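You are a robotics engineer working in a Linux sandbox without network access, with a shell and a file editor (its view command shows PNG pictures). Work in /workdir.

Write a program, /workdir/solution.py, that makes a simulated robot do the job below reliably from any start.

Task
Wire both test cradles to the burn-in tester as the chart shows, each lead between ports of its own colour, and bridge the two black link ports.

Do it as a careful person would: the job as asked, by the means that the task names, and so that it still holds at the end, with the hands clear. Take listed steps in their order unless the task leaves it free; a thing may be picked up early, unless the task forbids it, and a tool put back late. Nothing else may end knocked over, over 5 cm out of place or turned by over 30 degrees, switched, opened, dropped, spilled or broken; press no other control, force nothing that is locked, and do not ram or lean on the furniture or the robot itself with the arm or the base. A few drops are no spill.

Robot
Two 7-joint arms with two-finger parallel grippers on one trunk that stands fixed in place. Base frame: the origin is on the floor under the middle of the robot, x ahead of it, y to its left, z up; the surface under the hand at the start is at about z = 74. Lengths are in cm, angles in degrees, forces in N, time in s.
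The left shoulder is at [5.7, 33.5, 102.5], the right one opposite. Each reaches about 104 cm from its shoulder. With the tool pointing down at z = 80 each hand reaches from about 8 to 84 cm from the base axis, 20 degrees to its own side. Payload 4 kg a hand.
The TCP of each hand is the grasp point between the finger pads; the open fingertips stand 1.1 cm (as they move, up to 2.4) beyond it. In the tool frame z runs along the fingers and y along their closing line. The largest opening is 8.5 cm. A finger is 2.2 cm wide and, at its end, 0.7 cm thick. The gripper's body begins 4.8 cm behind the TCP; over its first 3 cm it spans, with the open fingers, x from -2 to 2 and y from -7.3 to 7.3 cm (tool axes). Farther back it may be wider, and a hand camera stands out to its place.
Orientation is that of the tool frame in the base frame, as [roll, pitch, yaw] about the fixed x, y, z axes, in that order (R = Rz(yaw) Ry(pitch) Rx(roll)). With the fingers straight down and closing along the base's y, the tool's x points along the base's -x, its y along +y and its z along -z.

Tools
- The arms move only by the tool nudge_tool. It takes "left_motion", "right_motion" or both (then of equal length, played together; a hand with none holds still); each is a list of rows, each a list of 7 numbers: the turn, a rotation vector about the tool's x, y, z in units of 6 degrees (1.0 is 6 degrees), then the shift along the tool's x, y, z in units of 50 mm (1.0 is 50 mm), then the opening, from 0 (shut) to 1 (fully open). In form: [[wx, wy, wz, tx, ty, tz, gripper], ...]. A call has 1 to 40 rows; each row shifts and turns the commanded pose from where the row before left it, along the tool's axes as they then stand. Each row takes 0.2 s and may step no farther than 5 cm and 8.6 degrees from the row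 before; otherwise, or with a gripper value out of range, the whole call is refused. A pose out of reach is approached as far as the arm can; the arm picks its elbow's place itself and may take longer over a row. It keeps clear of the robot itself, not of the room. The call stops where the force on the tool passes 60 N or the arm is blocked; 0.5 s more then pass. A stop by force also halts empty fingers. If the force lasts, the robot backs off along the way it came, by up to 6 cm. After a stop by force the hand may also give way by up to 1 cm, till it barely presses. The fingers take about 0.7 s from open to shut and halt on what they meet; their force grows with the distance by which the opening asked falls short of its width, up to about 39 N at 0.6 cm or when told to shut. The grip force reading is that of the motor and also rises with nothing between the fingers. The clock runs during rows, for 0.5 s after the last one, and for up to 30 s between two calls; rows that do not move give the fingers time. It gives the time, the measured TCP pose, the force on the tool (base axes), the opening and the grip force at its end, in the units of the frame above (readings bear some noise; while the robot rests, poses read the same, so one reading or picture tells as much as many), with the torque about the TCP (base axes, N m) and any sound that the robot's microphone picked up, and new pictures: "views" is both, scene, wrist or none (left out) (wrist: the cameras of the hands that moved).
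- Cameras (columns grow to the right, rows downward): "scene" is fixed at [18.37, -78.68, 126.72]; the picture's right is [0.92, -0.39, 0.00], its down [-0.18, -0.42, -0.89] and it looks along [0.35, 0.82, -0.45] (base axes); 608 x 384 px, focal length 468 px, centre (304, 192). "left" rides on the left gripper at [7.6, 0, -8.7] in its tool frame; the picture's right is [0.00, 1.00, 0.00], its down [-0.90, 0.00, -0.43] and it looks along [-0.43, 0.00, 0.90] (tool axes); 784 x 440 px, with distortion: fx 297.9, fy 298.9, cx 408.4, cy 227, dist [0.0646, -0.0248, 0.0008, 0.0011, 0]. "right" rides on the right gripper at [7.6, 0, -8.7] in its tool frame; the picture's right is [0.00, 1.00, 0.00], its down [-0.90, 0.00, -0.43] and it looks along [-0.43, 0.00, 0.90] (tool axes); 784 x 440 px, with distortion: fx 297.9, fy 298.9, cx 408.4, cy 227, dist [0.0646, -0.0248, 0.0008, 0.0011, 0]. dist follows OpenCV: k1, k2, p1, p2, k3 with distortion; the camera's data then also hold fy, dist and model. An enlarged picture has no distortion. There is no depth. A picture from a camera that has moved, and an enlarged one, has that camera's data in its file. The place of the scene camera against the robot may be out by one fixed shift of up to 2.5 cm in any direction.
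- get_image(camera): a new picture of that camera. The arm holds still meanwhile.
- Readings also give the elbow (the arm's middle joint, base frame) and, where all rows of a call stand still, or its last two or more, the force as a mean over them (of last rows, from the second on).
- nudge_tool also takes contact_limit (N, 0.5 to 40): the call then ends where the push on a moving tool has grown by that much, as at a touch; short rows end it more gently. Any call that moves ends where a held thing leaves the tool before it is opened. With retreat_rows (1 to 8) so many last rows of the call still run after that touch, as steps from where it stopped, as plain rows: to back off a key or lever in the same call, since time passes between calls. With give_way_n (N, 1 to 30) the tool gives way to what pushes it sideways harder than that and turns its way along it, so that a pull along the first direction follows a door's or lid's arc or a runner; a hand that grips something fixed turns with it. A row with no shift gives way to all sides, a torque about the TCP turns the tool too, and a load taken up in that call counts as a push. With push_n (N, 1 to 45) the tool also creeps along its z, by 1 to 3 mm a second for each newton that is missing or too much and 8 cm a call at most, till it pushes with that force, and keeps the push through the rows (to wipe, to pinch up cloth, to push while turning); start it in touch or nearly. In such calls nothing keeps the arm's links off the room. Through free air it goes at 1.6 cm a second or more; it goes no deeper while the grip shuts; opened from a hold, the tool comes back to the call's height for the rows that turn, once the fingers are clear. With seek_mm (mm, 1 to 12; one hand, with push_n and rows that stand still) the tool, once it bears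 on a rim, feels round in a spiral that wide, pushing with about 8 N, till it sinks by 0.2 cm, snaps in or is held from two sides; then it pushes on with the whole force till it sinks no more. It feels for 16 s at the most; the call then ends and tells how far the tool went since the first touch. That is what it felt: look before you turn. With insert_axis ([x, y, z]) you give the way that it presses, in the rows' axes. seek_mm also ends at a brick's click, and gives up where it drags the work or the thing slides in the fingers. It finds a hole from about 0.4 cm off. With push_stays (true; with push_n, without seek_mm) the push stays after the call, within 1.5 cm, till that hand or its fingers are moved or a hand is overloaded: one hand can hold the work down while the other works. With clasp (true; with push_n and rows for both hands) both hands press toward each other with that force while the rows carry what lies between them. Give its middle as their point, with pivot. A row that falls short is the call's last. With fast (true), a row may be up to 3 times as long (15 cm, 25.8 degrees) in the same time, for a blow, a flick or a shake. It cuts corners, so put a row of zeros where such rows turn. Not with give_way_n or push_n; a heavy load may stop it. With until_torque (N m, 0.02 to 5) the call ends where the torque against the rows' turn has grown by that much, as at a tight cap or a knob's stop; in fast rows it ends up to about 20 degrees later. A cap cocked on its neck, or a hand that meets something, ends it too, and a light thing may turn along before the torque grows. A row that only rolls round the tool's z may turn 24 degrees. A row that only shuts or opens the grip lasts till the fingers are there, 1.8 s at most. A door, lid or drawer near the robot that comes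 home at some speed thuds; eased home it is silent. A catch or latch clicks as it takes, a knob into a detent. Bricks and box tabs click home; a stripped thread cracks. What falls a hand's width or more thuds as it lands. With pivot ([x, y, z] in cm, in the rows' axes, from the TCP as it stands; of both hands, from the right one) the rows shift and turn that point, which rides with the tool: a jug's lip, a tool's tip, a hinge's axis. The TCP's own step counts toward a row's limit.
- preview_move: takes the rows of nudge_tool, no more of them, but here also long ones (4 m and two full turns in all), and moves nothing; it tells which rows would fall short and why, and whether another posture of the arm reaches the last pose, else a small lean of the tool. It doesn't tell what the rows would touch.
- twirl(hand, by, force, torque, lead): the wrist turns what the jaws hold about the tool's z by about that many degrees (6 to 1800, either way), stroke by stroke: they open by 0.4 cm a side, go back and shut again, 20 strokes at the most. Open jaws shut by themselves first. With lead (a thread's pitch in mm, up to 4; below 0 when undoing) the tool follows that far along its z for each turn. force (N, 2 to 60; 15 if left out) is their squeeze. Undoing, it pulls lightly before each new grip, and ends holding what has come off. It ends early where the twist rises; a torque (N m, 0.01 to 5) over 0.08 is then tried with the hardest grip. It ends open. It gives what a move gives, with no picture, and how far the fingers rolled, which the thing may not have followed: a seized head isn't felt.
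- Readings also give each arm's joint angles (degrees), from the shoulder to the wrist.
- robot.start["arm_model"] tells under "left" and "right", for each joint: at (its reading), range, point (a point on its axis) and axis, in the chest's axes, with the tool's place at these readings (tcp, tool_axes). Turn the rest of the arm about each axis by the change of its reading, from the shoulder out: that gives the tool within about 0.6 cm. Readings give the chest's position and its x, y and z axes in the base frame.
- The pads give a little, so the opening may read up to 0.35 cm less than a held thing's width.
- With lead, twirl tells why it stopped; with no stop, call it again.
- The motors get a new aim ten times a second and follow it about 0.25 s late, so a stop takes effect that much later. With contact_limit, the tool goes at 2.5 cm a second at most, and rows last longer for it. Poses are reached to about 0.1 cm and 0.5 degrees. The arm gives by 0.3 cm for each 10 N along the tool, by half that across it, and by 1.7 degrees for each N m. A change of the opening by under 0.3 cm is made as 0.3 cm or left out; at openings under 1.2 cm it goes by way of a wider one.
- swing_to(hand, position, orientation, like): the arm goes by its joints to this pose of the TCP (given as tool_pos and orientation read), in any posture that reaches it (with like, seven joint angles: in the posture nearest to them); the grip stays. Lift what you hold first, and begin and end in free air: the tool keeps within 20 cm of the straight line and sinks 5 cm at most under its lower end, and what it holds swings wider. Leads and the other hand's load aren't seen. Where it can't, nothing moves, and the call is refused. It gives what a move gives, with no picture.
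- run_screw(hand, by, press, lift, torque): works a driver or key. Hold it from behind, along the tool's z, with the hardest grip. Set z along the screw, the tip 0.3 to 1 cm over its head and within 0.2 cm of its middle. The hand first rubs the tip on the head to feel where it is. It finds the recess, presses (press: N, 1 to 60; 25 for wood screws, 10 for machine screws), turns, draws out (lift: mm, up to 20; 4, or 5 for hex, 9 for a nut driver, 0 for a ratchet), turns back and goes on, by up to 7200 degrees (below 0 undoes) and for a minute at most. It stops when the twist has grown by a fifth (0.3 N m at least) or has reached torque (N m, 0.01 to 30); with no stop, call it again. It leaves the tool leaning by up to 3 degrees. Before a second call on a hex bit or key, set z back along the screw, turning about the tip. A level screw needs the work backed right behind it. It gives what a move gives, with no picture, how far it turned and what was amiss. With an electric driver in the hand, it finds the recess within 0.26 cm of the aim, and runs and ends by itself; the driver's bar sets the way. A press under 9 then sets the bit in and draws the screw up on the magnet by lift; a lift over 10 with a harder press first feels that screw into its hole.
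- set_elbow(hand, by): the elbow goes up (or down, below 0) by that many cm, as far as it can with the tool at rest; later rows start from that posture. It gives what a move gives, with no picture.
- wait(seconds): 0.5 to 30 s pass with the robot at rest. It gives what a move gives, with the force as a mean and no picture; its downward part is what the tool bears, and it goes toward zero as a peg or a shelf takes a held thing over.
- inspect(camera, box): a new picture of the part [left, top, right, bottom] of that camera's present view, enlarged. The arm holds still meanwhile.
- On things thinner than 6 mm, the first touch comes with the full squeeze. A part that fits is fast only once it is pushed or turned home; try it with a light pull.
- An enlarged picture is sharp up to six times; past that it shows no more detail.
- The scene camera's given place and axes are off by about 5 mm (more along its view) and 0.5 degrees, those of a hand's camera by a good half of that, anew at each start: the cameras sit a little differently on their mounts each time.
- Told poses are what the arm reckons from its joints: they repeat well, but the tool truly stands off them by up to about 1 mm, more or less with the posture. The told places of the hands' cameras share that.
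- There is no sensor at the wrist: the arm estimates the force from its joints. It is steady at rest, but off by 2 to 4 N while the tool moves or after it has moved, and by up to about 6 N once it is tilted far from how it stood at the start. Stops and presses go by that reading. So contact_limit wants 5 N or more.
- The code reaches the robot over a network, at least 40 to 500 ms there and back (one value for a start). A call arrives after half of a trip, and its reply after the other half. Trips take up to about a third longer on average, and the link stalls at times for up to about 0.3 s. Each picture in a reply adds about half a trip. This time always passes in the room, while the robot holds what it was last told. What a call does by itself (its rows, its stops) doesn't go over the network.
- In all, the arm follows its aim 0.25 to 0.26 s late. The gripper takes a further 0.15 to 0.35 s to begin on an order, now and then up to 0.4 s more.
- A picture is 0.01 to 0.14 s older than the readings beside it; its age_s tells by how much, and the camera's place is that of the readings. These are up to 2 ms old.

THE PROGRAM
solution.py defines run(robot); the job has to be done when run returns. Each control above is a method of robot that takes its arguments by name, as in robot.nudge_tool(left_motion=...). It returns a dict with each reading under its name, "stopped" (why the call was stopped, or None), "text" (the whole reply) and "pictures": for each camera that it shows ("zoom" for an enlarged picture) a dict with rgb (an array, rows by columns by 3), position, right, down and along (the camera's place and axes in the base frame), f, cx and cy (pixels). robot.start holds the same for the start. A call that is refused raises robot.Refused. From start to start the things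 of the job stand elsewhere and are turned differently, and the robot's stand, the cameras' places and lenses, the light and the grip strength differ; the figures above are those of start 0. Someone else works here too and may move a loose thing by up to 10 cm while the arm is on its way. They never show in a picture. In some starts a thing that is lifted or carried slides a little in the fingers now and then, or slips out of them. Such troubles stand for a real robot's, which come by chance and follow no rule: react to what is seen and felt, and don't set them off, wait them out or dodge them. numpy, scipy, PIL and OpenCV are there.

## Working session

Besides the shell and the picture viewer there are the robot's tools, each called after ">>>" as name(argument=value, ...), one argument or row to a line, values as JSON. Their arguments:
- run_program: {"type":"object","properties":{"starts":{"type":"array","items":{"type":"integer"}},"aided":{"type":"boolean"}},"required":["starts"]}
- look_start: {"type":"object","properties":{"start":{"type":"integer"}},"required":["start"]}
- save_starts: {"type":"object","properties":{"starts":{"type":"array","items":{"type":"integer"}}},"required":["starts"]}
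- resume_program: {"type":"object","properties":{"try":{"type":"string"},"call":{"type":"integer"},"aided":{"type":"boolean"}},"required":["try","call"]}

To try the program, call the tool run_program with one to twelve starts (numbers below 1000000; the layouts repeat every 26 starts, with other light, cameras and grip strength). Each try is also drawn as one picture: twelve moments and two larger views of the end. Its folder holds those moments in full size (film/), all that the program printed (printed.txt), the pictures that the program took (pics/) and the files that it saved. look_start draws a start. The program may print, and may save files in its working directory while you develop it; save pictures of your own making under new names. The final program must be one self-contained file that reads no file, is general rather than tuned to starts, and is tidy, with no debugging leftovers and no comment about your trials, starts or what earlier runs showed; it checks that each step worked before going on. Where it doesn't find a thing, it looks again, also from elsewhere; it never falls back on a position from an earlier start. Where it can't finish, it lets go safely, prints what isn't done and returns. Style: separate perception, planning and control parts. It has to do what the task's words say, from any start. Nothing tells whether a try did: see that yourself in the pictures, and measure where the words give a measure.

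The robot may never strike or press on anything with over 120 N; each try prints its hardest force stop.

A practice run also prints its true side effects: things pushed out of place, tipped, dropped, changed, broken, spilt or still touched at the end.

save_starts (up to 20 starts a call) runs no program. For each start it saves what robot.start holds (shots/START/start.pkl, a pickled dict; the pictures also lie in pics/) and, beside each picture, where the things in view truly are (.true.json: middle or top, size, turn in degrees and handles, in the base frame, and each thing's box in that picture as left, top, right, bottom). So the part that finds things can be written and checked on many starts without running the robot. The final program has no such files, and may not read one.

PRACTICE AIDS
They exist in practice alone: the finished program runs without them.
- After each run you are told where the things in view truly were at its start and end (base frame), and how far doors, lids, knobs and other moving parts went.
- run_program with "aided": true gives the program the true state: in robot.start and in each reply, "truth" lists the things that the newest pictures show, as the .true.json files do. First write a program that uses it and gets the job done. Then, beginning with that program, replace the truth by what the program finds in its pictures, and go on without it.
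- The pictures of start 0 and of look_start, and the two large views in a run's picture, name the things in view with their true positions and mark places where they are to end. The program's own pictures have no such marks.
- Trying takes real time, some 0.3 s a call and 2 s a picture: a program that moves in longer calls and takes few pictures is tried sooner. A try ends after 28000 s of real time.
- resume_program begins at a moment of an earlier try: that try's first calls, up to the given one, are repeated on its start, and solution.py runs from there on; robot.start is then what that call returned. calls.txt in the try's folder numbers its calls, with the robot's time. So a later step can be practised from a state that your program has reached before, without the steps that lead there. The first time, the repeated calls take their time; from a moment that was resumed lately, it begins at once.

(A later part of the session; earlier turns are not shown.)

>>> run_program(
  starts=[141,142,143,144,145,146,147,148,149,150,151,152],
)

```text
start 141: the program ran to its end; ended at 1746 s after 838 calls; force stops 0; side effects: none; picture: runs/026_start141/film.png
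truly, at the start (base frame, cm): red test lead middle [41.5, 37.2, 74.3]; red test plug middle [53.1, 39.6, 74.6], turned -88.0 degrees; red test plug middle [52.4, 35.5, 74.6], turned -88.0 degrees; blue test lead middle [45.8, 20.7, 74.3]; blue test plug middle [57.5, 22.8, 74.6], turned -89.0 degrees; blue test plug middle [56.7, 18.8, 74.6], turned -89.0 degrees; green test lead middle [43.7, 44.9, 74.3]; green test plug middle [55.3, 47.5, 74.6], turned -87.0 degrees; green test plug middle [54.7, 43.4, 74.6], turned -87.0 degrees; yellow test lead middle [41.4, 30.6, 74.3]; yellow test plug middle [53.3, 30.2, 74.6], turned -101.0 degrees; yellow test plug middle [51.7, 26.5, 74.6], turned -101.0 degrees; red test lead middle [38.1, -9.8, 74.3]; red test plug middle [50.0, -8.5, 74.6], turned -93.0 degrees; red test plug middle [48.9, -12.4, 74.6], turned -93.0 degrees; blue test lead middle [42.1, 3.0, 74.3]
truly, at the end (base frame, cm): red test lead middle [52.8, 35.5, 76.3]; red test plug middle [63.3, 43.5, 78.2], turned -90.0 degrees; red test plug middle [63.3, 28.0, 78.2], turned -90.0 degrees; blue test lead middle [52.7, 32.5, 76.4]; blue test plug middle [63.3, 40.5, 78.2], turned -90.0 degrees; blue test plug middle [63.3, 25.0, 78.2], turned -90.0 degrees; green test lead middle [52.7, 29.6, 76.5]; green test plug middle [63.3, 37.5, 78.2], turned -90.0 degrees; green test plug middle [63.3, 22.0, 78.2], turned -90.0 degrees; yellow test lead middle [52.8, 26.5, 76.3]; yellow test plug middle [63.3, 34.5, 78.2], turned -90.0 degrees; yellow test plug middle [63.4, 19.0, 78.2], turned -90.0 degrees; red test lead middle [52.8, -1.0, 76.3]; red test plug middle [63.3, 7.9, 78.2], turned -88.0 degrees; red test plug middle [63.3, -7.5, 78.2], turned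 -90.0 degrees; blue test lead middle [52.8, -2.2, 76.5]
All nine leads are plugged in.

start 142: the program ran to its end; ended at 2210 s after 983 calls; force stops 0; side effects: none; picture: runs/026_start142/film.png
truly, at the start (base frame, cm): red test lead middle [38.5, 28.0, 74.3]; red test plug middle [50.3, 29.9, 74.6], turned -91.0 degrees; red test plug middle [49.4, 25.7, 74.6], turned -92.0 degrees; blue test lead middle [47.1, 13.6, 74.3]; blue test plug middle [59.0, 12.8, 74.6], turned -103.0 degrees; blue test plug middle [57.3, 9.1, 74.6], turned -103.0 degrees; green test lead middle [47.9, 26.7, 74.4]; green test plug middle [59.5, 29.0, 74.6], turned -87.0 degrees; green test plug middle [58.9, 25.0, 74.6], turned -88.0 degrees; yellow test lead middle [39.0, 16.9, 74.4]; yellow test plug middle [50.2, 21.0, 74.6], turned -79.0 degrees; yellow test plug middle [50.1, 17.0, 74.6], turned -79.0 degrees; red test lead middle [39.5, -19.2, 74.3]; red test plug middle [51.2, -17.2, 74.6], turned -90.0 degrees; red test plug middle [50.4, -21.2, 74.6], turned -90.0 degrees; blue test lead middle [44.3, -2.5, 74.3]
truly, at the end (base frame, cm): red test lead middle [52.8, 25.4, 76.3]; red test plug middle [63.3, 33.5, 78.2], turned -90.0 degrees; red test plug middle [63.3, 18.0, 78.2], turned -90.0 degrees; blue test lead middle [52.8, 21.6, 76.5]; blue test plug middle [63.3, 30.5, 78.2], turned -90.0 degrees; blue test plug middle [63.3, 15.0, 78.2], turned -90.0 degrees; green test lead middle [52.9, 20.0, 76.2]; green test plug middle [63.3, 27.5, 78.2], turned -90.0 degrees; green test plug middle [63.3, 12.0, 78.2], turned -91.0 degrees; yellow test lead middle [52.7, 16.7, 76.6]; yellow test plug middle [63.3, 24.5, 78.2],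 turned -90.0 degrees; yellow test plug middle [63.3, 9.0, 78.2], turned -90.0 degrees; red test lead middle [53.3, -11.6, 76.5]; red test plug middle [63.2, -2.0, 78.2], turned -90.0 degrees; red test plug middle [63.3, -17.5, 78.2], turned -90.0 degrees; blue test lead middle [53.2, -11.3, 76.7]
Looking again for the yellow plug: the fingers came down on something.
Looking again for the red plug: the plug was held back on the way.
All nine leads are plugged in.

start 143: the program ran to its end; ended at 1897 s after 885 calls; force stops 0; side effects: none; picture: runs/026_start143/film.png
truly, at the start (base frame, cm): red test lead middle [50.9, 32.4, 74.3]; red test plug middle [62.8, 33.3, 74.6], turned -95.0 degrees; red test plug middle [61.7, 29.4, 74.6], turned -95.0 degrees; blue test lead middle [43.0, 16.5, 74.3]; blue test plug middle [54.5, 20.6, 74.6], turned -78.0 degrees; blue test plug middle [54.1, 14.9, 74.6], turned -87.0 degrees; green test lead middle [40.5, 37.5, 74.3]; green test plug middle [51.7, 41.5, 74.6], turned -80.0 degrees; green test plug middle [51.6, 37.4, 74.6], turned -80.0 degrees; yellow test lead middle [52.7, 19.9, 74.3]; yellow test plug middle [64.3, 22.7, 74.6], turned -87.0 degrees; yellow test plug middle [63.6, 18.8, 74.6], turned -85.0 degrees; red test lead middle [46.1, -14.5, 74.3]; red test plug middle [57.9, -13.6, 74.6], turned -95.0 degrees; red test plug middle [56.8, -17.5, 74.6], turned -95.0 degrees; blue test lead middle [52.4, 0.9, 74.3]
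truly, at the end (base frame, cm): red test lead middle [57.8, 31.2, 76.2]; red test plug middle [68.3, 38.5, 78.2], turned -90.0 degrees; red test plug middle [68.3, 23.0, 78.2], turned -90.0 degrees; blue test lead middle [58.1, 26.1, 76.5]; blue test plug middle [68.3, 35.5, 78.2], turned -90.0 degrees; blue test plug middle [68.3, 20.0, 78.2], turned -90.0 degrees; green test lead middle [57.7, 24.4, 76.6]; green test plug middle [68.3, 32.5, 78.2], turned -90.0 degrees; green test plug middle [68.3, 17.0, 78.2], turned -90.0 degrees; yellow test lead middle [58.0, 23.2, 76.3]; yellow test plug middle [68.3, 29.5, 78.2], turned -90.0 degrees; yellow test plug middle [68.3, 14.0, 78.2], turned -91.0 degrees; red test lead middle [57.9, -5.6, 76.3]; red test plug middle [68.3, 3.0, 78.2], turned -89.0 degrees; red test plug middle [68.3, -12.5, 78.2], turned -90.0 degrees; blue test lead middle [57.9, -7.3, 76.2]
All nine leads are plugged in.

start 144: the program ran to its end; ended at 5093 s after 2724 calls; force stops 0; side effects: none; picture: runs/026_start144/film.png
truly, at the start (base frame, cm): red test lead middle [46.4, 32.7, 74.3]; red test plug middle [58.1, 34.5, 74.6], turned -91.0 degrees; red test plug middle [57.2, 30.5, 74.6], turned -91.0 degrees; blue test lead middle [45.7, 13.9, 74.4]; blue test plug middle [57.0, 17.9, 74.7], turned -79.0 degrees; blue test plug middle [56.8, 13.7, 74.7], turned -81.0 degrees; green test lead middle [49.6, 41.2, 74.3]; green test plug middle [61.4, 42.6, 74.6], turned -93.0 degrees; green test plug middle [60.4, 38.6, 74.6], turned -93.0 degrees; yellow test lead middle [53.0, 27.1, 74.3]; yellow test plug middle [64.7, 30.1, 74.6], turned -91.0 degrees; yellow test plug middle [63.8, 26.1,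 74.6], turned -91.0 degrees; red test lead middle [43.5, -12.5, 74.3]; red test plug middle [55.4, -12.5, 74.6], turned -99.0 degrees; red test plug middle [54.0, -16.3, 74.6], turned -99.0 degrees; blue test lead middle [44.5, 3.9, 74.3]
truly, at the end (base frame, cm): red test lead middle [57.8, 30.9, 76.3]; red test plug middle [68.4, 38.5, 78.2], turned -90.0 degrees; red test plug middle [68.3, 23.0, 78.2], turned -90.0 degrees; blue test lead middle [58.3, -6.0, 76.7]; blue test plug middle [68.3, -15.5, 78.2], turned -90.0 degrees; blue test plug middle [51.3, 5.1, 74.9], turned 25.0 degrees; green test lead middle [57.7, 24.6, 76.5]; green test plug middle [68.3, 32.5, 78.2], turned -90.0 degrees; green test plug middle [68.3, 17.0, 78.2], turned -90.0 degrees; yellow test lead middle [57.9, 20.9, 76.1]; yellow test plug middle [68.3, 29.5, 78.2], turned -90.0 degrees; yellow test plug middle [68.3, 14.0, 78.2], turned -90.0 degrees; red test lead middle [57.9, -5.1, 76.0]; red test plug middle [68.3, 3.0, 78.2], turned -90.0 degrees; red test plug middle [68.3, -12.5, 78.2], turned -90.0 degrees; blue test lead middle [59.1, 28.0, 76.6]
Looking again for the red plug: the plug is not where it was.
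Looking again for the blue plug: the plug did not go home.
Looking again for the blue plug: the plug did not go home.
Looking again for the blue plug: the plug is not where it was.
Looking again for the blue plug: the plug did not go home.
Looking again for the blue plug: the plug did not go home.
Not wired: blue from tester to cradle B

start 145: the program ran to its end; ended at 1461 s after 771 calls; force stops 0; side effects: none; picture: runs/026_start145/film.png
truly, at the start (base frame, cm): red test lead middle [47.3, 27.6, 74.3]; red test plug middle [59.0, 28.9, 74.6], turned -91.0 degrees; red test plug middle [58.1, 24.9, 74.6], turned -95.0 degrees; blue test lead middle [48.9, 13.3, 74.3]; blue test plug middle [60.7, 12.6, 74.6], turned -103.0 degrees; blue test plug middle [59.1, 8.9, 74.6], turned -103.0 degrees; green test lead middle [45.9, 39.3, 74.3]; green test plug middle [57.6, 37.1, 74.6], turned -110.0 degrees; green test plug middle [55.5, 33.6, 74.6], turned -110.0 degrees; yellow test lead middle [41.8, 21.7, 74.3]; yellow test plug middle [53.2, 21.0, 74.6], turned -106.0 degrees; yellow test plug middle [52.4, 17.0, 74.6], turned -106.0 degrees; red test lead middle [50.6, -21.8, 74.3]; red test plug middle [61.9, -18.1, 74.6], turned -81.0 degrees; red test plug middle [61.7, -22.2, 74.6], turned -81.0 degrees; blue test lead middle [50.4, -5.6, 74.3]
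truly, at the end (base frame, cm): red test lead middle [58.0, 26.4, 76.5]; red test plug middle [68.3, 33.5, 78.2], turned -90.0 degrees; red test plug middle [68.3, 18.0, 78.2], turned -90.0 degrees; blue test lead middle [57.8, 21.8, 76.7]; blue test plug middle [68.3, 30.5, 78.2], turned -90.0 degrees; blue test plug middle [68.3, 15.0, 78.2], turned -90.0 degrees; green test lead middle [57.7, 20.1, 76.5]; green test plug middle [68.3, 27.5, 78.2], turned -90.0 degrees; green test plug middle [68.3, 12.0, 78.2], turned -90.0 degrees; yellow test lead middle [57.9, 16.3, 76.3]; yellow test plug middle [68.3, 24.5, 78.2], turned -90.0 degrees; yellow test plug middle [68.3, 9.0, 78.2], turned -90.0 degrees; red test lead middle [57.8, -10.2, 76.5]; red test plug middle [68.3, -2.0, 78.2], turned -90.0 degrees; red test plug middle [68.3, -17.5, 78.2], turned -90.0 degrees; blue test lead middle [58.1, -12.3, 76.4]
Looking again for the yellow plug: the plug is not where it was.
All nine leads are plugged in.

start 146: the program ran to its end; ended at 1441 s after 790 calls; force stops 0; side effects: none; picture: runs/026_start146/film.png
truly, at the start (base frame, cm): red test lead middle [42.9, 21.0, 74.3]; red test plug middle [54.4, 23.9, 74.6], turned -85.0 degrees; red test plug middle [54.0, 19.9, 74.6], turned -85.0 degrees; blue test lead middle [39.0, 6.8, 74.3]; blue test plug middle [50.8, 8.3, 74.6], turned -92.0 degrees; blue test plug middle [49.9, 4.4, 74.6], turned -92.0 degrees; green test lead middle [48.6, 29.3, 74.3]; green test plug middle [60.0, 32.4, 74.6], turned -85.0 degrees; green test plug middle [59.6, 28.3, 74.6], turned -85.0 degrees; yellow test lead middle [43.7, 15.2, 74.3]; yellow test plug middle [55.5, 16.7, 74.6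], turned -92.0 degrees; yellow test plug middle [54.5, 12.7, 74.6], turned -92.0 degrees; red test lead middle [47.5, -25.0, 74.3]; red test plug middle [59.2, -22.5, 74.6], turned -88.0 degrees; red test plug middle [58.5, -26.6, 74.6], turned -88.0 degrees; blue test lead middle [43.7, -11.2, 74.3]
truly, at the end (base frame, cm): red test lead middle [52.9, 20.9, 76.2]; red test plug middle [63.3, 28.5, 78.2], turned -90.0 degrees; red test plug middle [63.3, 13.0, 78.2], turned -90.0 degrees; blue test lead middle [53.1, 16.1, 76.5]; blue test plug middle [63.3, 25.5, 78.2], turned -90.0 degrees; blue test plug middle [63.3, 10.0, 78.2], turned -90.0 degrees; green test lead middle [52.7, 14.5, 76.6]; green test plug middle [63.3, 22.5, 78.2], turned -90.0 degrees; green test plug middle [63.3, 7.0, 78.2], turned -90.0 degrees; yellow test lead middle [53.0, 13.1, 76.3]; yellow test plug middle [63.3, 19.5, 78.2], turned -90.0 degrees; yellow test plug middle [63.3, 4.0, 78.2], turned -91.0 degrees; red test lead middle [52.8, -15.2, 76.5]; red test plug middle [63.3, -7.0, 78.2], turned -90.0 degrees; red test plug middle [63.3, -22.5, 78.2], turned -90.0 degrees; blue test lead middle [53.1, -17.4, 76.4]
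All nine leads are plugged in.

start 147: the program ran to its end; ended at 1393 s after 724 calls; force stops 0; side effects: none; picture: runs/026_start147/film.png
truly, at the start (base frame, cm): red test lead middle [40.6, 20.2, 74.3]; red test plug middle [52.0, 23.6, 74.6], turned -83.0 degrees; red test plug middle [51.7, 19.5, 74.6], turned -83.0 degrees; blue test lead middle [44.5, 5.6, 74.3]; blue test plug middle [56.2, 7.9, 74.6], turned -88.0 degrees; blue test plug middle [55.5, 3.9, 74.6], turned -88.0 degrees; green test lead middle [41.1, 28.5, 74.3]; green test plug middle [52.2, 32.7, 74.6], turned -79.0 degrees; green test plug middle [52.2, 28.6, 74.6], turned -79.0 degrees; yellow test lead middle [41.2, 12.1, 74.3]; yellow test plug middle [52.6, 15.4, 74.6], turned -83.0 degrees; yellow test plug middle [52.3, 11.4, 74.6], turned -83.0 degrees; red test lead middle [36.4, -24.5, 74.3]; red test plug middle [48.2, -23.2, 74.6], turned -93.0 degrees; red test plug middle [47.2, -27.2, 74.6], turned -93.0 degrees; blue test lead middle [42.1, -8.1, 74.3]
truly, at the end (base frame, cm): red test lead middle [52.8, 20.5, 76.3]; red test plug middle [63.3, 28.5, 78.2], turned -90.0 degrees; red test plug middle [63.3, 13.0, 78.2], turned -90.0 degrees; blue test lead middle [52.7, 17.5, 76.4]; blue test plug middle [63.3, 25.5, 78.2], turned -90.0 degrees; blue test plug middle [63.3, 10.0, 78.2], turned -90.0 degrees; green test lead middle [52.7, 14.6, 76.5]; green test plug middle [63.3, 22.5, 78.2], turned -90.0 degrees; green test plug middle [63.3, 7.0, 78.2], turned -90.0 degrees; yellow test lead middle [52.8, 11.5, 76.2]; yellow test plug middle [63.3, 19.5, 78.2], turned -89.0 degrees; yellow test plug middle [63.3, 4.0, 78.2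], turned -90.0 degrees; red test lead middle [52.9, -15.7, 76.5]; red test plug middle [63.3, -7.0, 78.2], turned -90.0 degrees; red test plug middle [63.3, -22.5, 78.2], turned -90.0 degrees; blue test lead middle [52.8, -17.1, 76.4]
Looking again for the red plug: the fingers came down on something.
All nine leads are plugged in.

start 148: the program ran to its end; ended at 1352 s after 747 calls; force stops 0; side effects: none; picture: runs/026_start148/film.png
truly, at the start (base frame, cm): red test lead middle [37.1, 21.7, 74.3]; red test plug middle [48.8, 24.0, 74.6], turned -88.0 degrees; red test plug middle [48.1, 20.0, 74.6], turned -88.0 degrees; blue test lead middle [38.5, 5.4, 74.3]; blue test plug middle [50.0, 8.5, 74.6], turned -84.0 degrees; blue test plug middle [49.6, 4.4, 74.6], turned -84.0 degrees; green test lead middle [43.0, 30.6, 74.3]; green test plug middle [54.8, 32.5, 74.6], turned -90.0 degrees; green test plug middle [53.9, 28.5, 74.6], turned -90.0 degrees; yellow test lead middle [47.0, 16.5, 74.3]; yellow test plug middle [58.2, 20.9, 74.6], turned -82.0 degrees; yellow test plug middle [58.0, 16.8, 74.6], turned -82.0 degrees; red test lead middle [36.8, -22.3, 74.3]; red test plug middle [48.8, -23.0, 74.6], turned -102.0 degrees; red test plug middle [46.9, -26.8, 74.7], turned -105.0 degrees; blue test lead middle [41.4, -8.3, 74.3]
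truly, at the end (base frame, cm): red test lead middle [52.8, 20.9, 76.2]; red test plug middle [63.3, 28.5, 78.2], turned -90.0 degrees; red test plug middle [63.3, 13.0, 78.2], turned -90.0 degrees; blue test lead middle [53.1, 16.1, 76.5]; blue test plug middle [63.3, 25.5, 78.2], turned -89.0 degrees; blue test plug middle [63.3, 10.0, 78.2], turned -90.0 degrees; green test lead middle [52.7, 14.3, 76.5]; green test plug middle [63.3, 22.5, 78.2], turned -90.0 degrees; green test plug middle [63.3, 7.0, 78.2], turned -90.0 degrees; yellow test lead middle [53.0, 13.0, 76.2]; yellow test plug middle [63.3, 19.5, 78.2], turned -90.0 degrees; yellow test plug middle [63.3, 4.0, 78.2], turned -91.0 degrees; red test lead middle [53.1, -16.3, 76.5]; red test plug middle [63.3, -7.0, 78.2], turned -90.0 degrees; red test plug middle [63.3, -22.5, 78.2], turned -90.0 degrees; blue test lead middle [52.8, -17.5, 76.3]
All nine leads are plugged in.

start 149: the program ran to its end; ended at 1193 s after 644 calls; force stops 0; side effects: none; picture: runs/026_start149/film.png
truly, at the start (base frame, cm): red test lead middle [47.5, 26.3, 74.3]; red test plug middle [59.2, 28.3, 74.6], turned -90.0 degrees; red test plug middle [58.4, 24.3, 74.6], turned -90.0 degrees; blue test lead middle [45.9, 11.0, 74.3]; blue test plug middle [57.6, 12.9, 74.6], turned -90.0 degrees; blue test plug middle [56.8, 8.9, 74.6], turned -90.0 degrees; green test lead middle [42.5, 40.0, 74.3]; green test plug middle [54.0, 36.8, 74.6], turned -115.0 degrees; green test plug middle [51.5, 33.5, 74.6], turned -115.0 degrees; yellow test lead middle [47.4, 19.4, 74.3]; yellow test plug middle [59.2, 20.7, 74.6], turned -93.0 degrees; yellow test plug middle [58.1, 16.8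, 74.6], turned -93.0 degrees; red test lead middle [47.9, -23.3, 74.4]; red test plug middle [60.0, -18.2, 74.6], turned -73.0 degrees; red test plug middle [57.4, -22.9, 74.7], turned -67.0 degrees; blue test lead middle [47.3, -2.7, 74.3]
truly, at the end (base frame, cm): red test lead middle [57.8, 25.5, 76.3]; red test plug middle [68.3, 33.5, 78.2], turned -90.0 degrees; red test plug middle [68.3, 18.0, 78.2], turned -90.0 degrees; blue test lead middle [57.7, 22.6, 76.4]; blue test plug middle [68.3, 30.5, 78.2], turned -90.0 degrees; blue test plug middle [68.3, 15.0, 78.2], turned -90.0 degrees; green test lead middle [57.7, 19.5, 76.5]; green test plug middle [68.3, 27.5, 78.2], turned -90.0 degrees; green test plug middle [68.3, 12.0, 78.2], turned -90.0 degrees; yellow test lead middle [57.8, 16.5, 76.2]; yellow test plug middle [68.3, 24.5, 78.2], turned -89.0 degrees; yellow test plug middle [68.3, 9.0, 78.2], turned -90.0 degrees; red test lead middle [59.2, -9.1, 76.6]; red test plug middle [68.3, -2.0, 78.2], turned -90.0 degrees; red test plug middle [68.3, -17.5, 78.2], turned -90.0 degrees; blue test lead middle [58.4, -11.4, 76.4]
All nine leads are plugged in.

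start 150: the program ran to its end; ended at 1617 s after 879 calls; force stops 0; side effects: none; picture: runs/026_start150/film.png
truly, at the start (base frame, cm): red test lead middle [46.8, 32.1, 74.3]; red test plug middle [58.5, 33.7, 74.6], turned -92.0 degrees; red test plug middle [57.7, 29.7, 74.6], turned -92.0 degrees; blue test lead middle [46.0, 16.4, 74.4]; blue test plug middle [57.4, 16.7, 74.6], turned -96.0 degrees; blue test plug middle [57.1, 13.5, 74.6], turned -94.0 degrees; green test lead middle [38.7, 37.1, 74.2]; green test plug middle [49.9, 41.1, 74.6], turned -75.0 degrees; green test plug middle [49.4, 38.1, 74.6], turned -76.0 degrees; yellow test lead middle [47.6, 21.7, 74.3]; yellow test plug middle [59.1, 26.2, 74.6], turned -81.0 degrees; yellow test plug middle [58.6, 18.0, 74.6], turned -96.0 degrees; red test lead middle [44.2, -16.8, 74.3]; red test plug middle [55.5, -13.3, 74.6], turned -82.0 degrees; red test plug middle [55.3, -17.4, 74.6], turned -82.0 degrees; blue test lead middle [45.8, 1.0, 74.3]
truly, at the end (base frame, cm): red test lead middle [57.9, 29.7, 76.3]; red test plug middle [68.3, 38.5, 78.2], turned -90.0 degrees; red test plug middle [68.3, 23.0, 78.2], turned -90.0 degrees; blue test lead middle [58.0, 28.1, 76.2]; blue test plug middle [68.3, 35.5, 78.2], turned -90.0 degrees; blue test plug middle [68.3, 20.0, 78.2], turned -90.0 degrees; green test lead middle [57.7, 24.5, 76.7]; green test plug middle [68.3, 32.5, 78.2], turned -90.0 degrees; green test plug middle [68.3, 17.0, 78.2], turned -90.0 degrees; yellow test lead middle [59.5, 22.3, 76.9]; yellow test plug middle [68.3, 29.5, 78.2], turned 90.0 degrees; yellow test plug middle [68.3, 14.0, 78.2], turned 89.0 degrees; red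 test lead middle [57.9, -5.7, 76.4]; red test plug middle [68.3, 3.0, 78.2], turned -90.0 degrees; red test plug middle [68.3, -12.5, 78.2], turned -90.0 degrees; blue test lead middle [57.8, -7.1, 76.5]
Looking again for the yellow plug: the plug is not where it was.
Looking again for the green plug: something is in the way of the fingers.
All nine leads are plugged in.

start 151: the program ran to its end; ended at 1872 s after 882 calls; force stops 0; side effects: none; picture: runs/026_start151/film.png
truly, at the start (base frame, cm): red test lead middle [48.1, 25.7, 74.3]; red test plug middle [59.6, 28.7, 74.6], turned -85.0 degrees; red test plug middle [59.2, 24.6, 74.6], turned -85.0 degrees; blue test lead middle [38.7, 11.0, 74.3]; blue test plug middle [50.3, 13.7, 74.6], turned -86.0 degrees; blue test plug middle [49.8, 9.6, 74.6], turned -86.0 degrees; green test lead middle [45.0, 36.2, 74.3]; green test plug middle [56.7, 37.9, 74.6], turned -91.0 degrees; green test plug middle [55.8, 33.9, 74.6], turned -91.0 degrees; yellow test lead middle [49.9, 16.5, 74.3]; yellow test plug middle [58.7, 12.7, 74.6], turned -96.0 degrees; yellow test plug middle [57.5, 8.7, 74.6], turned -96.0 degrees; red test lead middle [43.9, -18.4, 74.3]; red test plug middle [55.8, -17.5, 74.6], turned -95.0 degrees; red test plug middle [54.6, -21.4, 74.6], turned -95.0 degrees; blue test lead middle [44.1, -3.7, 74.3]
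truly, at the end (base frame, cm): red test lead middle [52.8, 25.4, 76.2]; red test plug middle [63.3, 33.5, 78.2], turned -90.0 degrees; red test plug middle [63.3, 18.0, 78.2], turned -90.0 degrees; blue test lead middle [52.8, 22.4, 76.6]; blue test plug middle [63.3, 30.5, 78.2], turned -90.0 degrees; blue test plug middle [63.3, 15.0, 78.2], turned -90.0 degrees; green test lead middle [52.8, 19.2, 76.4]; green test plug middle [63.4, 27.5, 78.2], turned -90.0 degrees; green test plug middle [63.3, 12.0, 78.2], turned -90.0 degrees; yellow test lead middle [53.8, 18.8, 76.4]; yellow test plug middle [63.3, 24.5, 78.2], turned -90.0 degrees; yellow test plug middle [63.3, 9.0, 78.2], turned -90.0 degrees; red test lead middle [52.9, -10.7, 76.4]; red test plug middle [63.3, -2.0, 78.2], turned -89.0 degrees; red test plug middle [63.3, -17.5, 78.2], turned -90.0 degrees; blue test lead middle [52.9, -12.2, 76.1]
All nine leads are plugged in.

start 152: the program ran to its end; ended at 1852 s after 858 calls; force stops 0; side effects: none; picture: runs/026_start152/film.png
truly, at the start (base frame, cm): red test lead middle [48.1, 22.2, 74.3]; red test plug middle [59.9, 23.2, 74.6], turned -95.0 degrees; red test plug middle [58.8, 19.3, 74.6], turned -95.0 degrees; blue test lead middle [40.4, 6.9, 74.3]; blue test plug middle [52.1, 8.9, 74.6], turned -89.0 degrees; blue test plug middle [51.4, 4.9, 74.6], turned -89.0 degrees; green test lead middle [47.6, 30.7, 74.3]; green test plug middle [59.3, 32.8, 74.6], turned -89.0 degrees; green test plug middle [58.5, 28.8, 74.6], turned -89.0 degrees; yellow test lead middle [42.2, 13.9, 74.3]; yellow test plug middle [53.9, 16.0, 74.6], turned -89.0 degrees; yellow test plug middle [53.1, 12.0, 74.6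], turned -89.0 degrees; red test lead middle [42.7, -28.3, 74.3]; red test plug middle [53.2, -22.8, 74.6], turned -73.0 degrees; red test plug middle [53.8, -26.8, 74.7], turned -73.0 degrees; blue test lead middle [44.4, -9.2, 74.3]
truly, at the end (base frame, cm): red test lead middle [52.8, 20.5, 76.3]; red test plug middle [63.3, 28.5, 78.2], turned -90.0 degrees; red test plug middle [63.3, 13.0, 78.2], turned -90.0 degrees; blue test lead middle [52.8, 16.9, 76.7]; blue test plug middle [63.3, 25.5, 78.2], turned -91.0 degrees; blue test plug middle [63.3, 10.0, 78.2], turned -90.0 degrees; green test lead middle [52.7, 15.1, 76.5]; green test plug middle [63.3, 22.5, 78.2], turned -90.0 degrees; green test plug middle [63.3, 7.0, 78.2], turned -90.0 degrees; yellow test lead middle [52.8, 11.6, 76.2]; yellow test plug middle [63.3, 19.5, 78.2], turned -90.0 degrees; yellow test plug middle [63.3, 4.0, 78.2], turned -90.0 degrees; red test lead middle [53.4, -15.2, 76.4]; red test plug middle [63.3, -7.0, 78.2], turned -90.0 degrees; red test plug middle [63.3, -22.5, 78.2], turned -90.0 degrees; blue test lead middle [53.0, -17.0, 76.1]
All nine leads are plugged in.
```

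```bash
cd /workdir/dev && python sum.py 026_start144 -v | cut -c1-200; cd ..; for d in runs/026*; do echo $d slip $(grep -c "left the tool" $d/log.txt) thud $(grep -c thud $d/log.txt) snap $(grep -c "snap" $d/log.txt) pop $(grep -c "pop" $d/log.txt); done
```

```text
== 026_start144 L14 106 steps 83 slides t 5092.5 wall 73173 78964 Not wired: blue from tester to cradle B
  9 yel(64,26|0)>(58,23) g0.0
  15 bla(63,10|-15)>(57,8) g0.1
  21 gre(61,43|-2)>(60,42) g0.0
  27 yel(61,23|-12)>(58,26) g0.1
  33 yel(61,24|-7)>(59,25) g0.0
  39 yel(64,30|1)>(59,27) g0.0
  45 bla(58,8|-21)>9 g0.0
  54 bla(64,13|-19)>8 g0.6
  63 blu(60,12|16)>(57,9) g0.2
  69 blu(59,11|19)>(56,19) g0.1
  75 blu(57,15|33)>(57,17) g0.7
  81 blu(57,16|35)>(58,18) g0.1
  87 blu(58,16|35)>(56,17) g0.1
  93 red(57,31|-1)>4 g0.0
  102 red(59,35|44)>0 g0.0 SEEK-1.11
  111 blu(56,2|-17)>5 g1.4 e[-0.6,2.9]
  120 blu(54,2|-66)>1 g0.5
  129 yel(60,24|-7)>7 g2.6 e[-3.3,-4.4]
  138 yel(61,27|44)>3 g1.4 e[0.8,0.8] s145q0.35(0.02,-0.02,0.48)
  147 gre(60,39|-2)>6 g1.3 e[-0.5,1.0]
  156 gre(61,41|47)>2 g0.9 e[-0.8,0.8]
  179 gre(63,-23|1)>(58,-26) g0.0
  185 yel(65,4|-1)>(56,4) g0.0
  191 gre(63,-19|2)>(58,-22) g0.0
  197 yel(64,-0|4)>(58,-1) g0.0
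  203 red(55,-13|-2)>10 g0.2
  212 red(54,-16|-39)>14 g0.8 e[0.7,0.9] rq0.02(0.27,0.06) FAILED the plug is not where it was
  219 red(53,-17|-52)>14 g0.2 SEEK-1.0
  228 gre(60,-20|-9)>12 g0.0
  237 gre(60,-24|-56)>16 g0.0
  246 blu(62,12|2)>(55,7) g0.0
  252 blu(54,13|77)>(53,14) g0.1
  258 yel(60,1|14)>17 g1.4 e[-0.3,-1.1] SEEK-1.04
  267 yel(60,1|24)>13 g1.8 e[-1.7,-2.4]
  276 blu(56,12|56)>(57,11) g0.1
  282 blu(54,13|76)>(50,14) g0.1 NOSTEP 0
  294 blu(54,13|77)>(51,12) g0.1 NOSTEP 0
  306 blu(56,12|56)>(57,13) g0.1 NOSTEP 0
  318 blu(53,14|77)>(50,15) g1.0 e[-1.1,-0.3] NOSTEP 0
  330 blu(53,15|79)>(51,14) g0.7 NOSTEP 0
  342 blu(56,14|53)>15 g2.9 e[-0.2,-1.9] NOTE rock 20 -0.15 True
  351 blu(55,11|111)>(54,12) g0.1 r80
  357 blu(55,11|110)>(53,11) g0.1 r80
  363 blu(55,11|111)>(56,11) g0.1 r80
  369 blu(55,11|111)>(54,12) g1.1 e[1.8,0.7] r80
  375 blu(55,11|108)>(54,11) g1.1 e[1.9,0.6] r80
  387 blu(55,11|110)>(56,11) g1.1 e[1.8,0.6] r80
  393 blu(55,11|109)>(55,12) g1.1 e[0.3,1.9] r80
  399 blu(55,11|106)>(54,10) g1.1 e[-0.5,1.9] r80
  405 blu(55,11|113)>(54,12) g1.1 e[1.8,-0.7] r80
  411 blu(55,11|111)>(53,11) g1.1 e[0.3,1.9] r80
  417 blu(54,11|111)>(56,11) g1.1 e[0.3,1.9] r80
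  423 blu(55,11|112)>(54,12) g1.1 e[-1.5,1.2] r80
  429 blu(55,11|109)>(53,11) g1.1 e[-1.5,1.3] r80
  435 blu(55,11|111)>(56,11) g1.1 e[-1.5,1.2] r80
  441 blu(55,11|109)>(55,13) g0.1 r80
  447 blu(55,12|105)>(54,13) g1.1 e[-1.9,-0.5] r80
  453 blu(55,12|106)>(54,11) g0.3 r80
  459 blu(55,11|111)>(56,11) g0.1 r80
  465 blu(55,11|109)>(54,5) g1.7 TOW r80
  471 blu(52,6|136)>(51,7) g0.0 r80
  477 blu(51,7|135)>(50,6) g0.0 r80
  483 blu(51,7|136)>(53,7) g0.0 r80
  489 blu(52,7|130)>(51,9) g1.0 e[1.9,-0.1] r80
  495 blu(51,8|129)>(50,9) g0.0 r80
  501 blu(51,8|126)>(50,8) g0.0 r80
  507 blu(51,8|130)>(50,9) g1.0 e[1.9,-0.1] r80
  513 blu(51,8|128)>(52,9) g0.0 r80
  519 blu(51,8|127)>(50,7) g1.0 e[1.9,-0.2] r80
  525 blu(51,8|130)>(50,9) g1.0 e[1.1,1.6] r80
  531 blu(51,8|128)>(52,9) g1.0 e[1.9,-0.2] r80
  537 blu(52,8|125)>(51,8) g1.1 e[1.2,1.5] r80
  543 blu(52,8|128)>(53,8) g1.0 e[1.2,1.5] r80
  549 blu(52,8|124)>(54,8) g0.1 r80
  555 blu(53,8|121)>(52,10) g0.1 r80
  561 blu(52,9|120)>(51,8) g0.1 r80
  573 blu(52,9|122)>(52,10) g1.1 e[1.9,-0.4] r80
  579 blu(52,9|122)>(53,9) g1.1 e[1.9,-0.4] r80
  585 blu(53,9|118)>(51,8) g1.1 e[1.9,-0.6] r80
  591 blu(52,9|122)>(52,10) g1.1 e[1.3,1.4] r80
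  597 blu(52,9|121)>(51,10) g1.1 e[-0.5,1.9] r80
  603 blu(52,9|120)>(51,8) g1.1 e[-0.5,1.9] r80
  609 blu(52,9|123)>(54,9) g1.1 e[-0.6,1.9] r80
  615 blu(53,9|119)>(52,8) g1.1 e[1.4,1.3] r80
  621 blu(53,9|123)>(53,5) g1.2 TOW r80
  627 blu(51,5|146)>(50,6) g0.1 r80
  633 blu(50,6|145)>(50,4) g0.1 r80
  639 blu(50,5|145)>(52,6) g0.1 r80
  645 blu(51,6|140)>(50,7) g1.0 e[1.9,0.1] r80
  651 blu(50,6|140)>(49,7) g0.0 r80
  657 blu(50,7|137)>(49,6) g0.0 r80
  663 blu(50,6|139)>(49,5) g1.0 e[1.9,0.1] r80
  669 blu(50,6|141)>(51,7) g1.0 e[1.9,0.2] r80
  675 blu(50,7|138)>(49,8) g1.0 e[0.9,1.7] r80
  681 blu(50,7|136)>(51,7) g0.0 r80
  687 blu(51,7|133)>(52,8) g1.0 e[1.0,1.6] r80
  693 blu(52,7|129)>(51,9) g1.0 e[-0.8,1.8] r80
  699 blu(51,8|127)>(50,7) g1.0 e[-0.7,1.8] r80
  705 blu(51,7|133)>(50,8) g0.4 r80
  711 blu(50,8|131)>(52,8) g1.0 e[-0.8,1.8] r80
  717 blu(51,8|129)>(52,4) g1.1 TOW r80
  723 blu(50,4|153)>11 g1.8 r40 SEEK0.31 SEEK0.29 SEEK0.16 FAILED the plug did not go home
  734 blu(51,4|137)>11 g1.2 r15 SEEK0.44 SEEK0.16 SEEK0.44 FAILED the plug did not go home
  745 blu(52,4|127)>11 g2.2 e[-1.6,-1.2] r31 rq0.0(0.0,0.0) FAILED the plug is not where it was
  752 blu(53,5|119)>11 g1.2 r15 SEEK0.32 SEEK0.41 SEEK0.45 FAILED the plug did not go home
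  763 blu(53,5|109)>11 g2.2 e[-1.9,-0.6] r32 rq0.85(0.27,-0.82) SEEK0.34 SEEK0.42 SEEK0.43 FAILED the plug did not go home
runs/026_start141 slip 0 thud 0 snap 18 pop 0
runs/026_start142 slip 0 thud 0 snap 18 pop 0
runs/026_start143 slip 0 thud 0 snap 18 pop 0
runs/026_start144 slip 0 thud 0 snap 17 pop 0
runs/026_start145 slip 0 thud 0 snap 18 pop 0
runs/026_start146 slip 0 thud 0 snap 18 pop 0
runs/026_start147 slip 0 thud 0 snap 18 pop 0
runs/026_start148 slip 0 thud 0 snap 18 pop 0
runs/026_start149 slip 0 thud 0 snap 18 pop 0
runs/026_start150 slip 0 thud 0 snap 18 pop 0
runs/026_start151 slip 0 thud 0 snap 18 pop 0
runs/026_start152 slip 0 thud 0 snap 18 pop 0
```

```bash
cd /workdir/dev && grep "^SCENE" ../runs/026_start144/log.txt | sed -n '1,2p;9,19p;22,24p;31,44p' | sed -E 's/cpu.*wall [0-9]+//; s/ q[01]\.[0-9]+//g; s/(red|gre|yel|bla)\([^)]*\) ?//g' | cut -c1-200; cat t9.py | head -30
```

```text
SCENE 9  blu(56.5,13.8,0.9|9) blu(56.6,18.0,0.9|10) blu(54.1,-1.1,0.7|-16) blu(56.0,2.5,0.8|-16) 
SCENE 15  blu(56.5,13.8,0.8|9) blu(56.6,18.0,0.8|10) blu(56.0,2.5,0.7|-16) blu(54.1,-1.1,0.7|-16) 
SCENE 63  blu(57.7,12.7,0.8|35) blu(54.1,-1.1,0.6|-16) blu(56.0,2.5,0.7|-16) blu(60.3,11.7,1.4|16) 
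SCENE 69  blu(57.7,12.4,0.8|29) blu(54.1,-1.1,0.7|-16) blu(56.0,2.5,0.7|-16) blu(59.2,11.2,1.0|18) 
SCENE 75  blu(56.0,2.5,0.7|-16) blu(57.2,14.6,0.8|33) blu(59.0,12.7,1.0|9) blu(54.1,-1.1,0.7|-16) 
SCENE 81  blu(57.3,15.8,0.7|35) blu(59.3,13.2,0.9|6) blu(56.0,2.5,0.7|-16) blu(54.1,-1.2,0.6|-16) 
SCENE 87  blu(58.1,16.1,0.9|34) blu(56.0,2.5,0.7|-16) blu(54.1,-1.1,0.7|-16) blu(59.5,13.5,0.9|14) 
SCENE 93  blu(54.1,-1.1,0.6|-16) blu(56.0,2.5,0.7|-16) blu(57.6,15.6,0.9|36) blu(59.3,13.5,0.9|16) 
SCENE 102  blu(57.6,15.6,0.9|36) blu(56.0,2.5,0.7|-16) blu(54.1,-1.1,0.7|-16) blu(59.3,13.5,1.0|17) 
SCENE 111  blu(57.6,15.6,0.9|37) blu(54.1,-1.1,0.7|-16) blu(56.0,2.5,0.7|-16) blu(59.3,13.5,0.9|17) 
SCENE 120  blu(53.8,2.1,0.8|-65) blu(57.9,15.7,0.9|37) blu(59.3,14.3,0.8|23) 
SCENE 129  blu(60.7,13.5,0.9|17) blu(61.8,12.0,1.0|3) 
SCENE 138  blu(60.7,13.5,0.9|16) blu(61.8,12.0,1.0|2) 
SCENE 165  blu(60.7,13.4,0.8|17) blu(61.9,12.0,0.9|2) 
SCENE 179  blu(61.9,11.9,1.1|2) blu(60.7,13.3,0.7|16) 
SCENE 185  blu(60.7,13.3,0.7|16) blu(61.9,11.9,1.1|2) 
SCENE 237  blu(61.9,11.9,1.0|2) blu(60.8,13.3,0.7|16) 
SCENE 246  blu(60.8,13.3,0.7|16) blu(61.9,11.9,1.1|2) 
SCENE 252  blu(54.2,12.5,0.8|76) blu(55.8,11.6,0.8|58) 
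SCENE 258  blu(54.0,12.7,0.8|76) blu(55.9,11.8,0.8|56) 
SCENE 267  blu(54.0,12.7,0.8|76) blu(55.9,11.8,0.8|56) 
SCENE 276  blu(54.0,12.7,0.9|76) blu(55.9,11.8,0.8|56)
SCENE 282  blu(54.1,12.8,0.9|76) blu(56.0,11.8,0.8|55)
SCENE 288  blu(53.9,12.9,0.8|76) blu(55.9,12.0,0.8|56)
SCENE 294  blu(53.9,12.9,0.9|76) blu(56.0,12.0,0.8|55)
SCENE 300  blu(53.5,12.8,0.8|79) blu(55.9,12.1,0.8|56)
SCENE 306  blu(53.4,12.8,0.8|80) blu(55.9,12.1,0.8|56)
SCENE 312  blu(53.5,14.4,0.8|76) blu(56.0,13.5,0.8|50)
SCENE 318  blu(53.5,14.4,0.9|76) blu(56.0,13.5,0.8|50)
SCENE 324  blu(53.1,14.5,0.8|79) blu(55.9,13.6,0.8|52)
from off import *
# t9.py run:first ... : two top views of a survey near a point
ims=[];lab=[]
for a in sys.argv[1:]:
    n,i=a.split(':'); R=Run(n); i=int(i); idx,ports,low,high,_=min(R.S,key=lambda x:abs(x[0][0]-i)); rig=Rig(ports); s=1 if low[1]-rig.frame.p[1]>-30 else -1; yc=rig.frame.p[1]+s*19
    j=min(idx,key=lambda i:np.linalg.norm(R.V[i][3][:2]-[rig.frame.p[0]-7,yc]))
    ims.append(topview(R.view(j),rig,yc,20,11,1.0,(-24,3))); lab.append(f'{n[9:]}:{idx[0]}')
montage(ims,4,'/workdir/view/m1.png',1,lab)
```

```bash
cd /workdir/dev && python t9.py 026_start144:9 026_start144:63 026_start144:69 026_start144:93 026_start144:111 026_start144:120 026_start144:129 026_start144:246 026_start144:252 026_start144:342 026_start144:351 026_start144:723
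```

```text
(no output)
```

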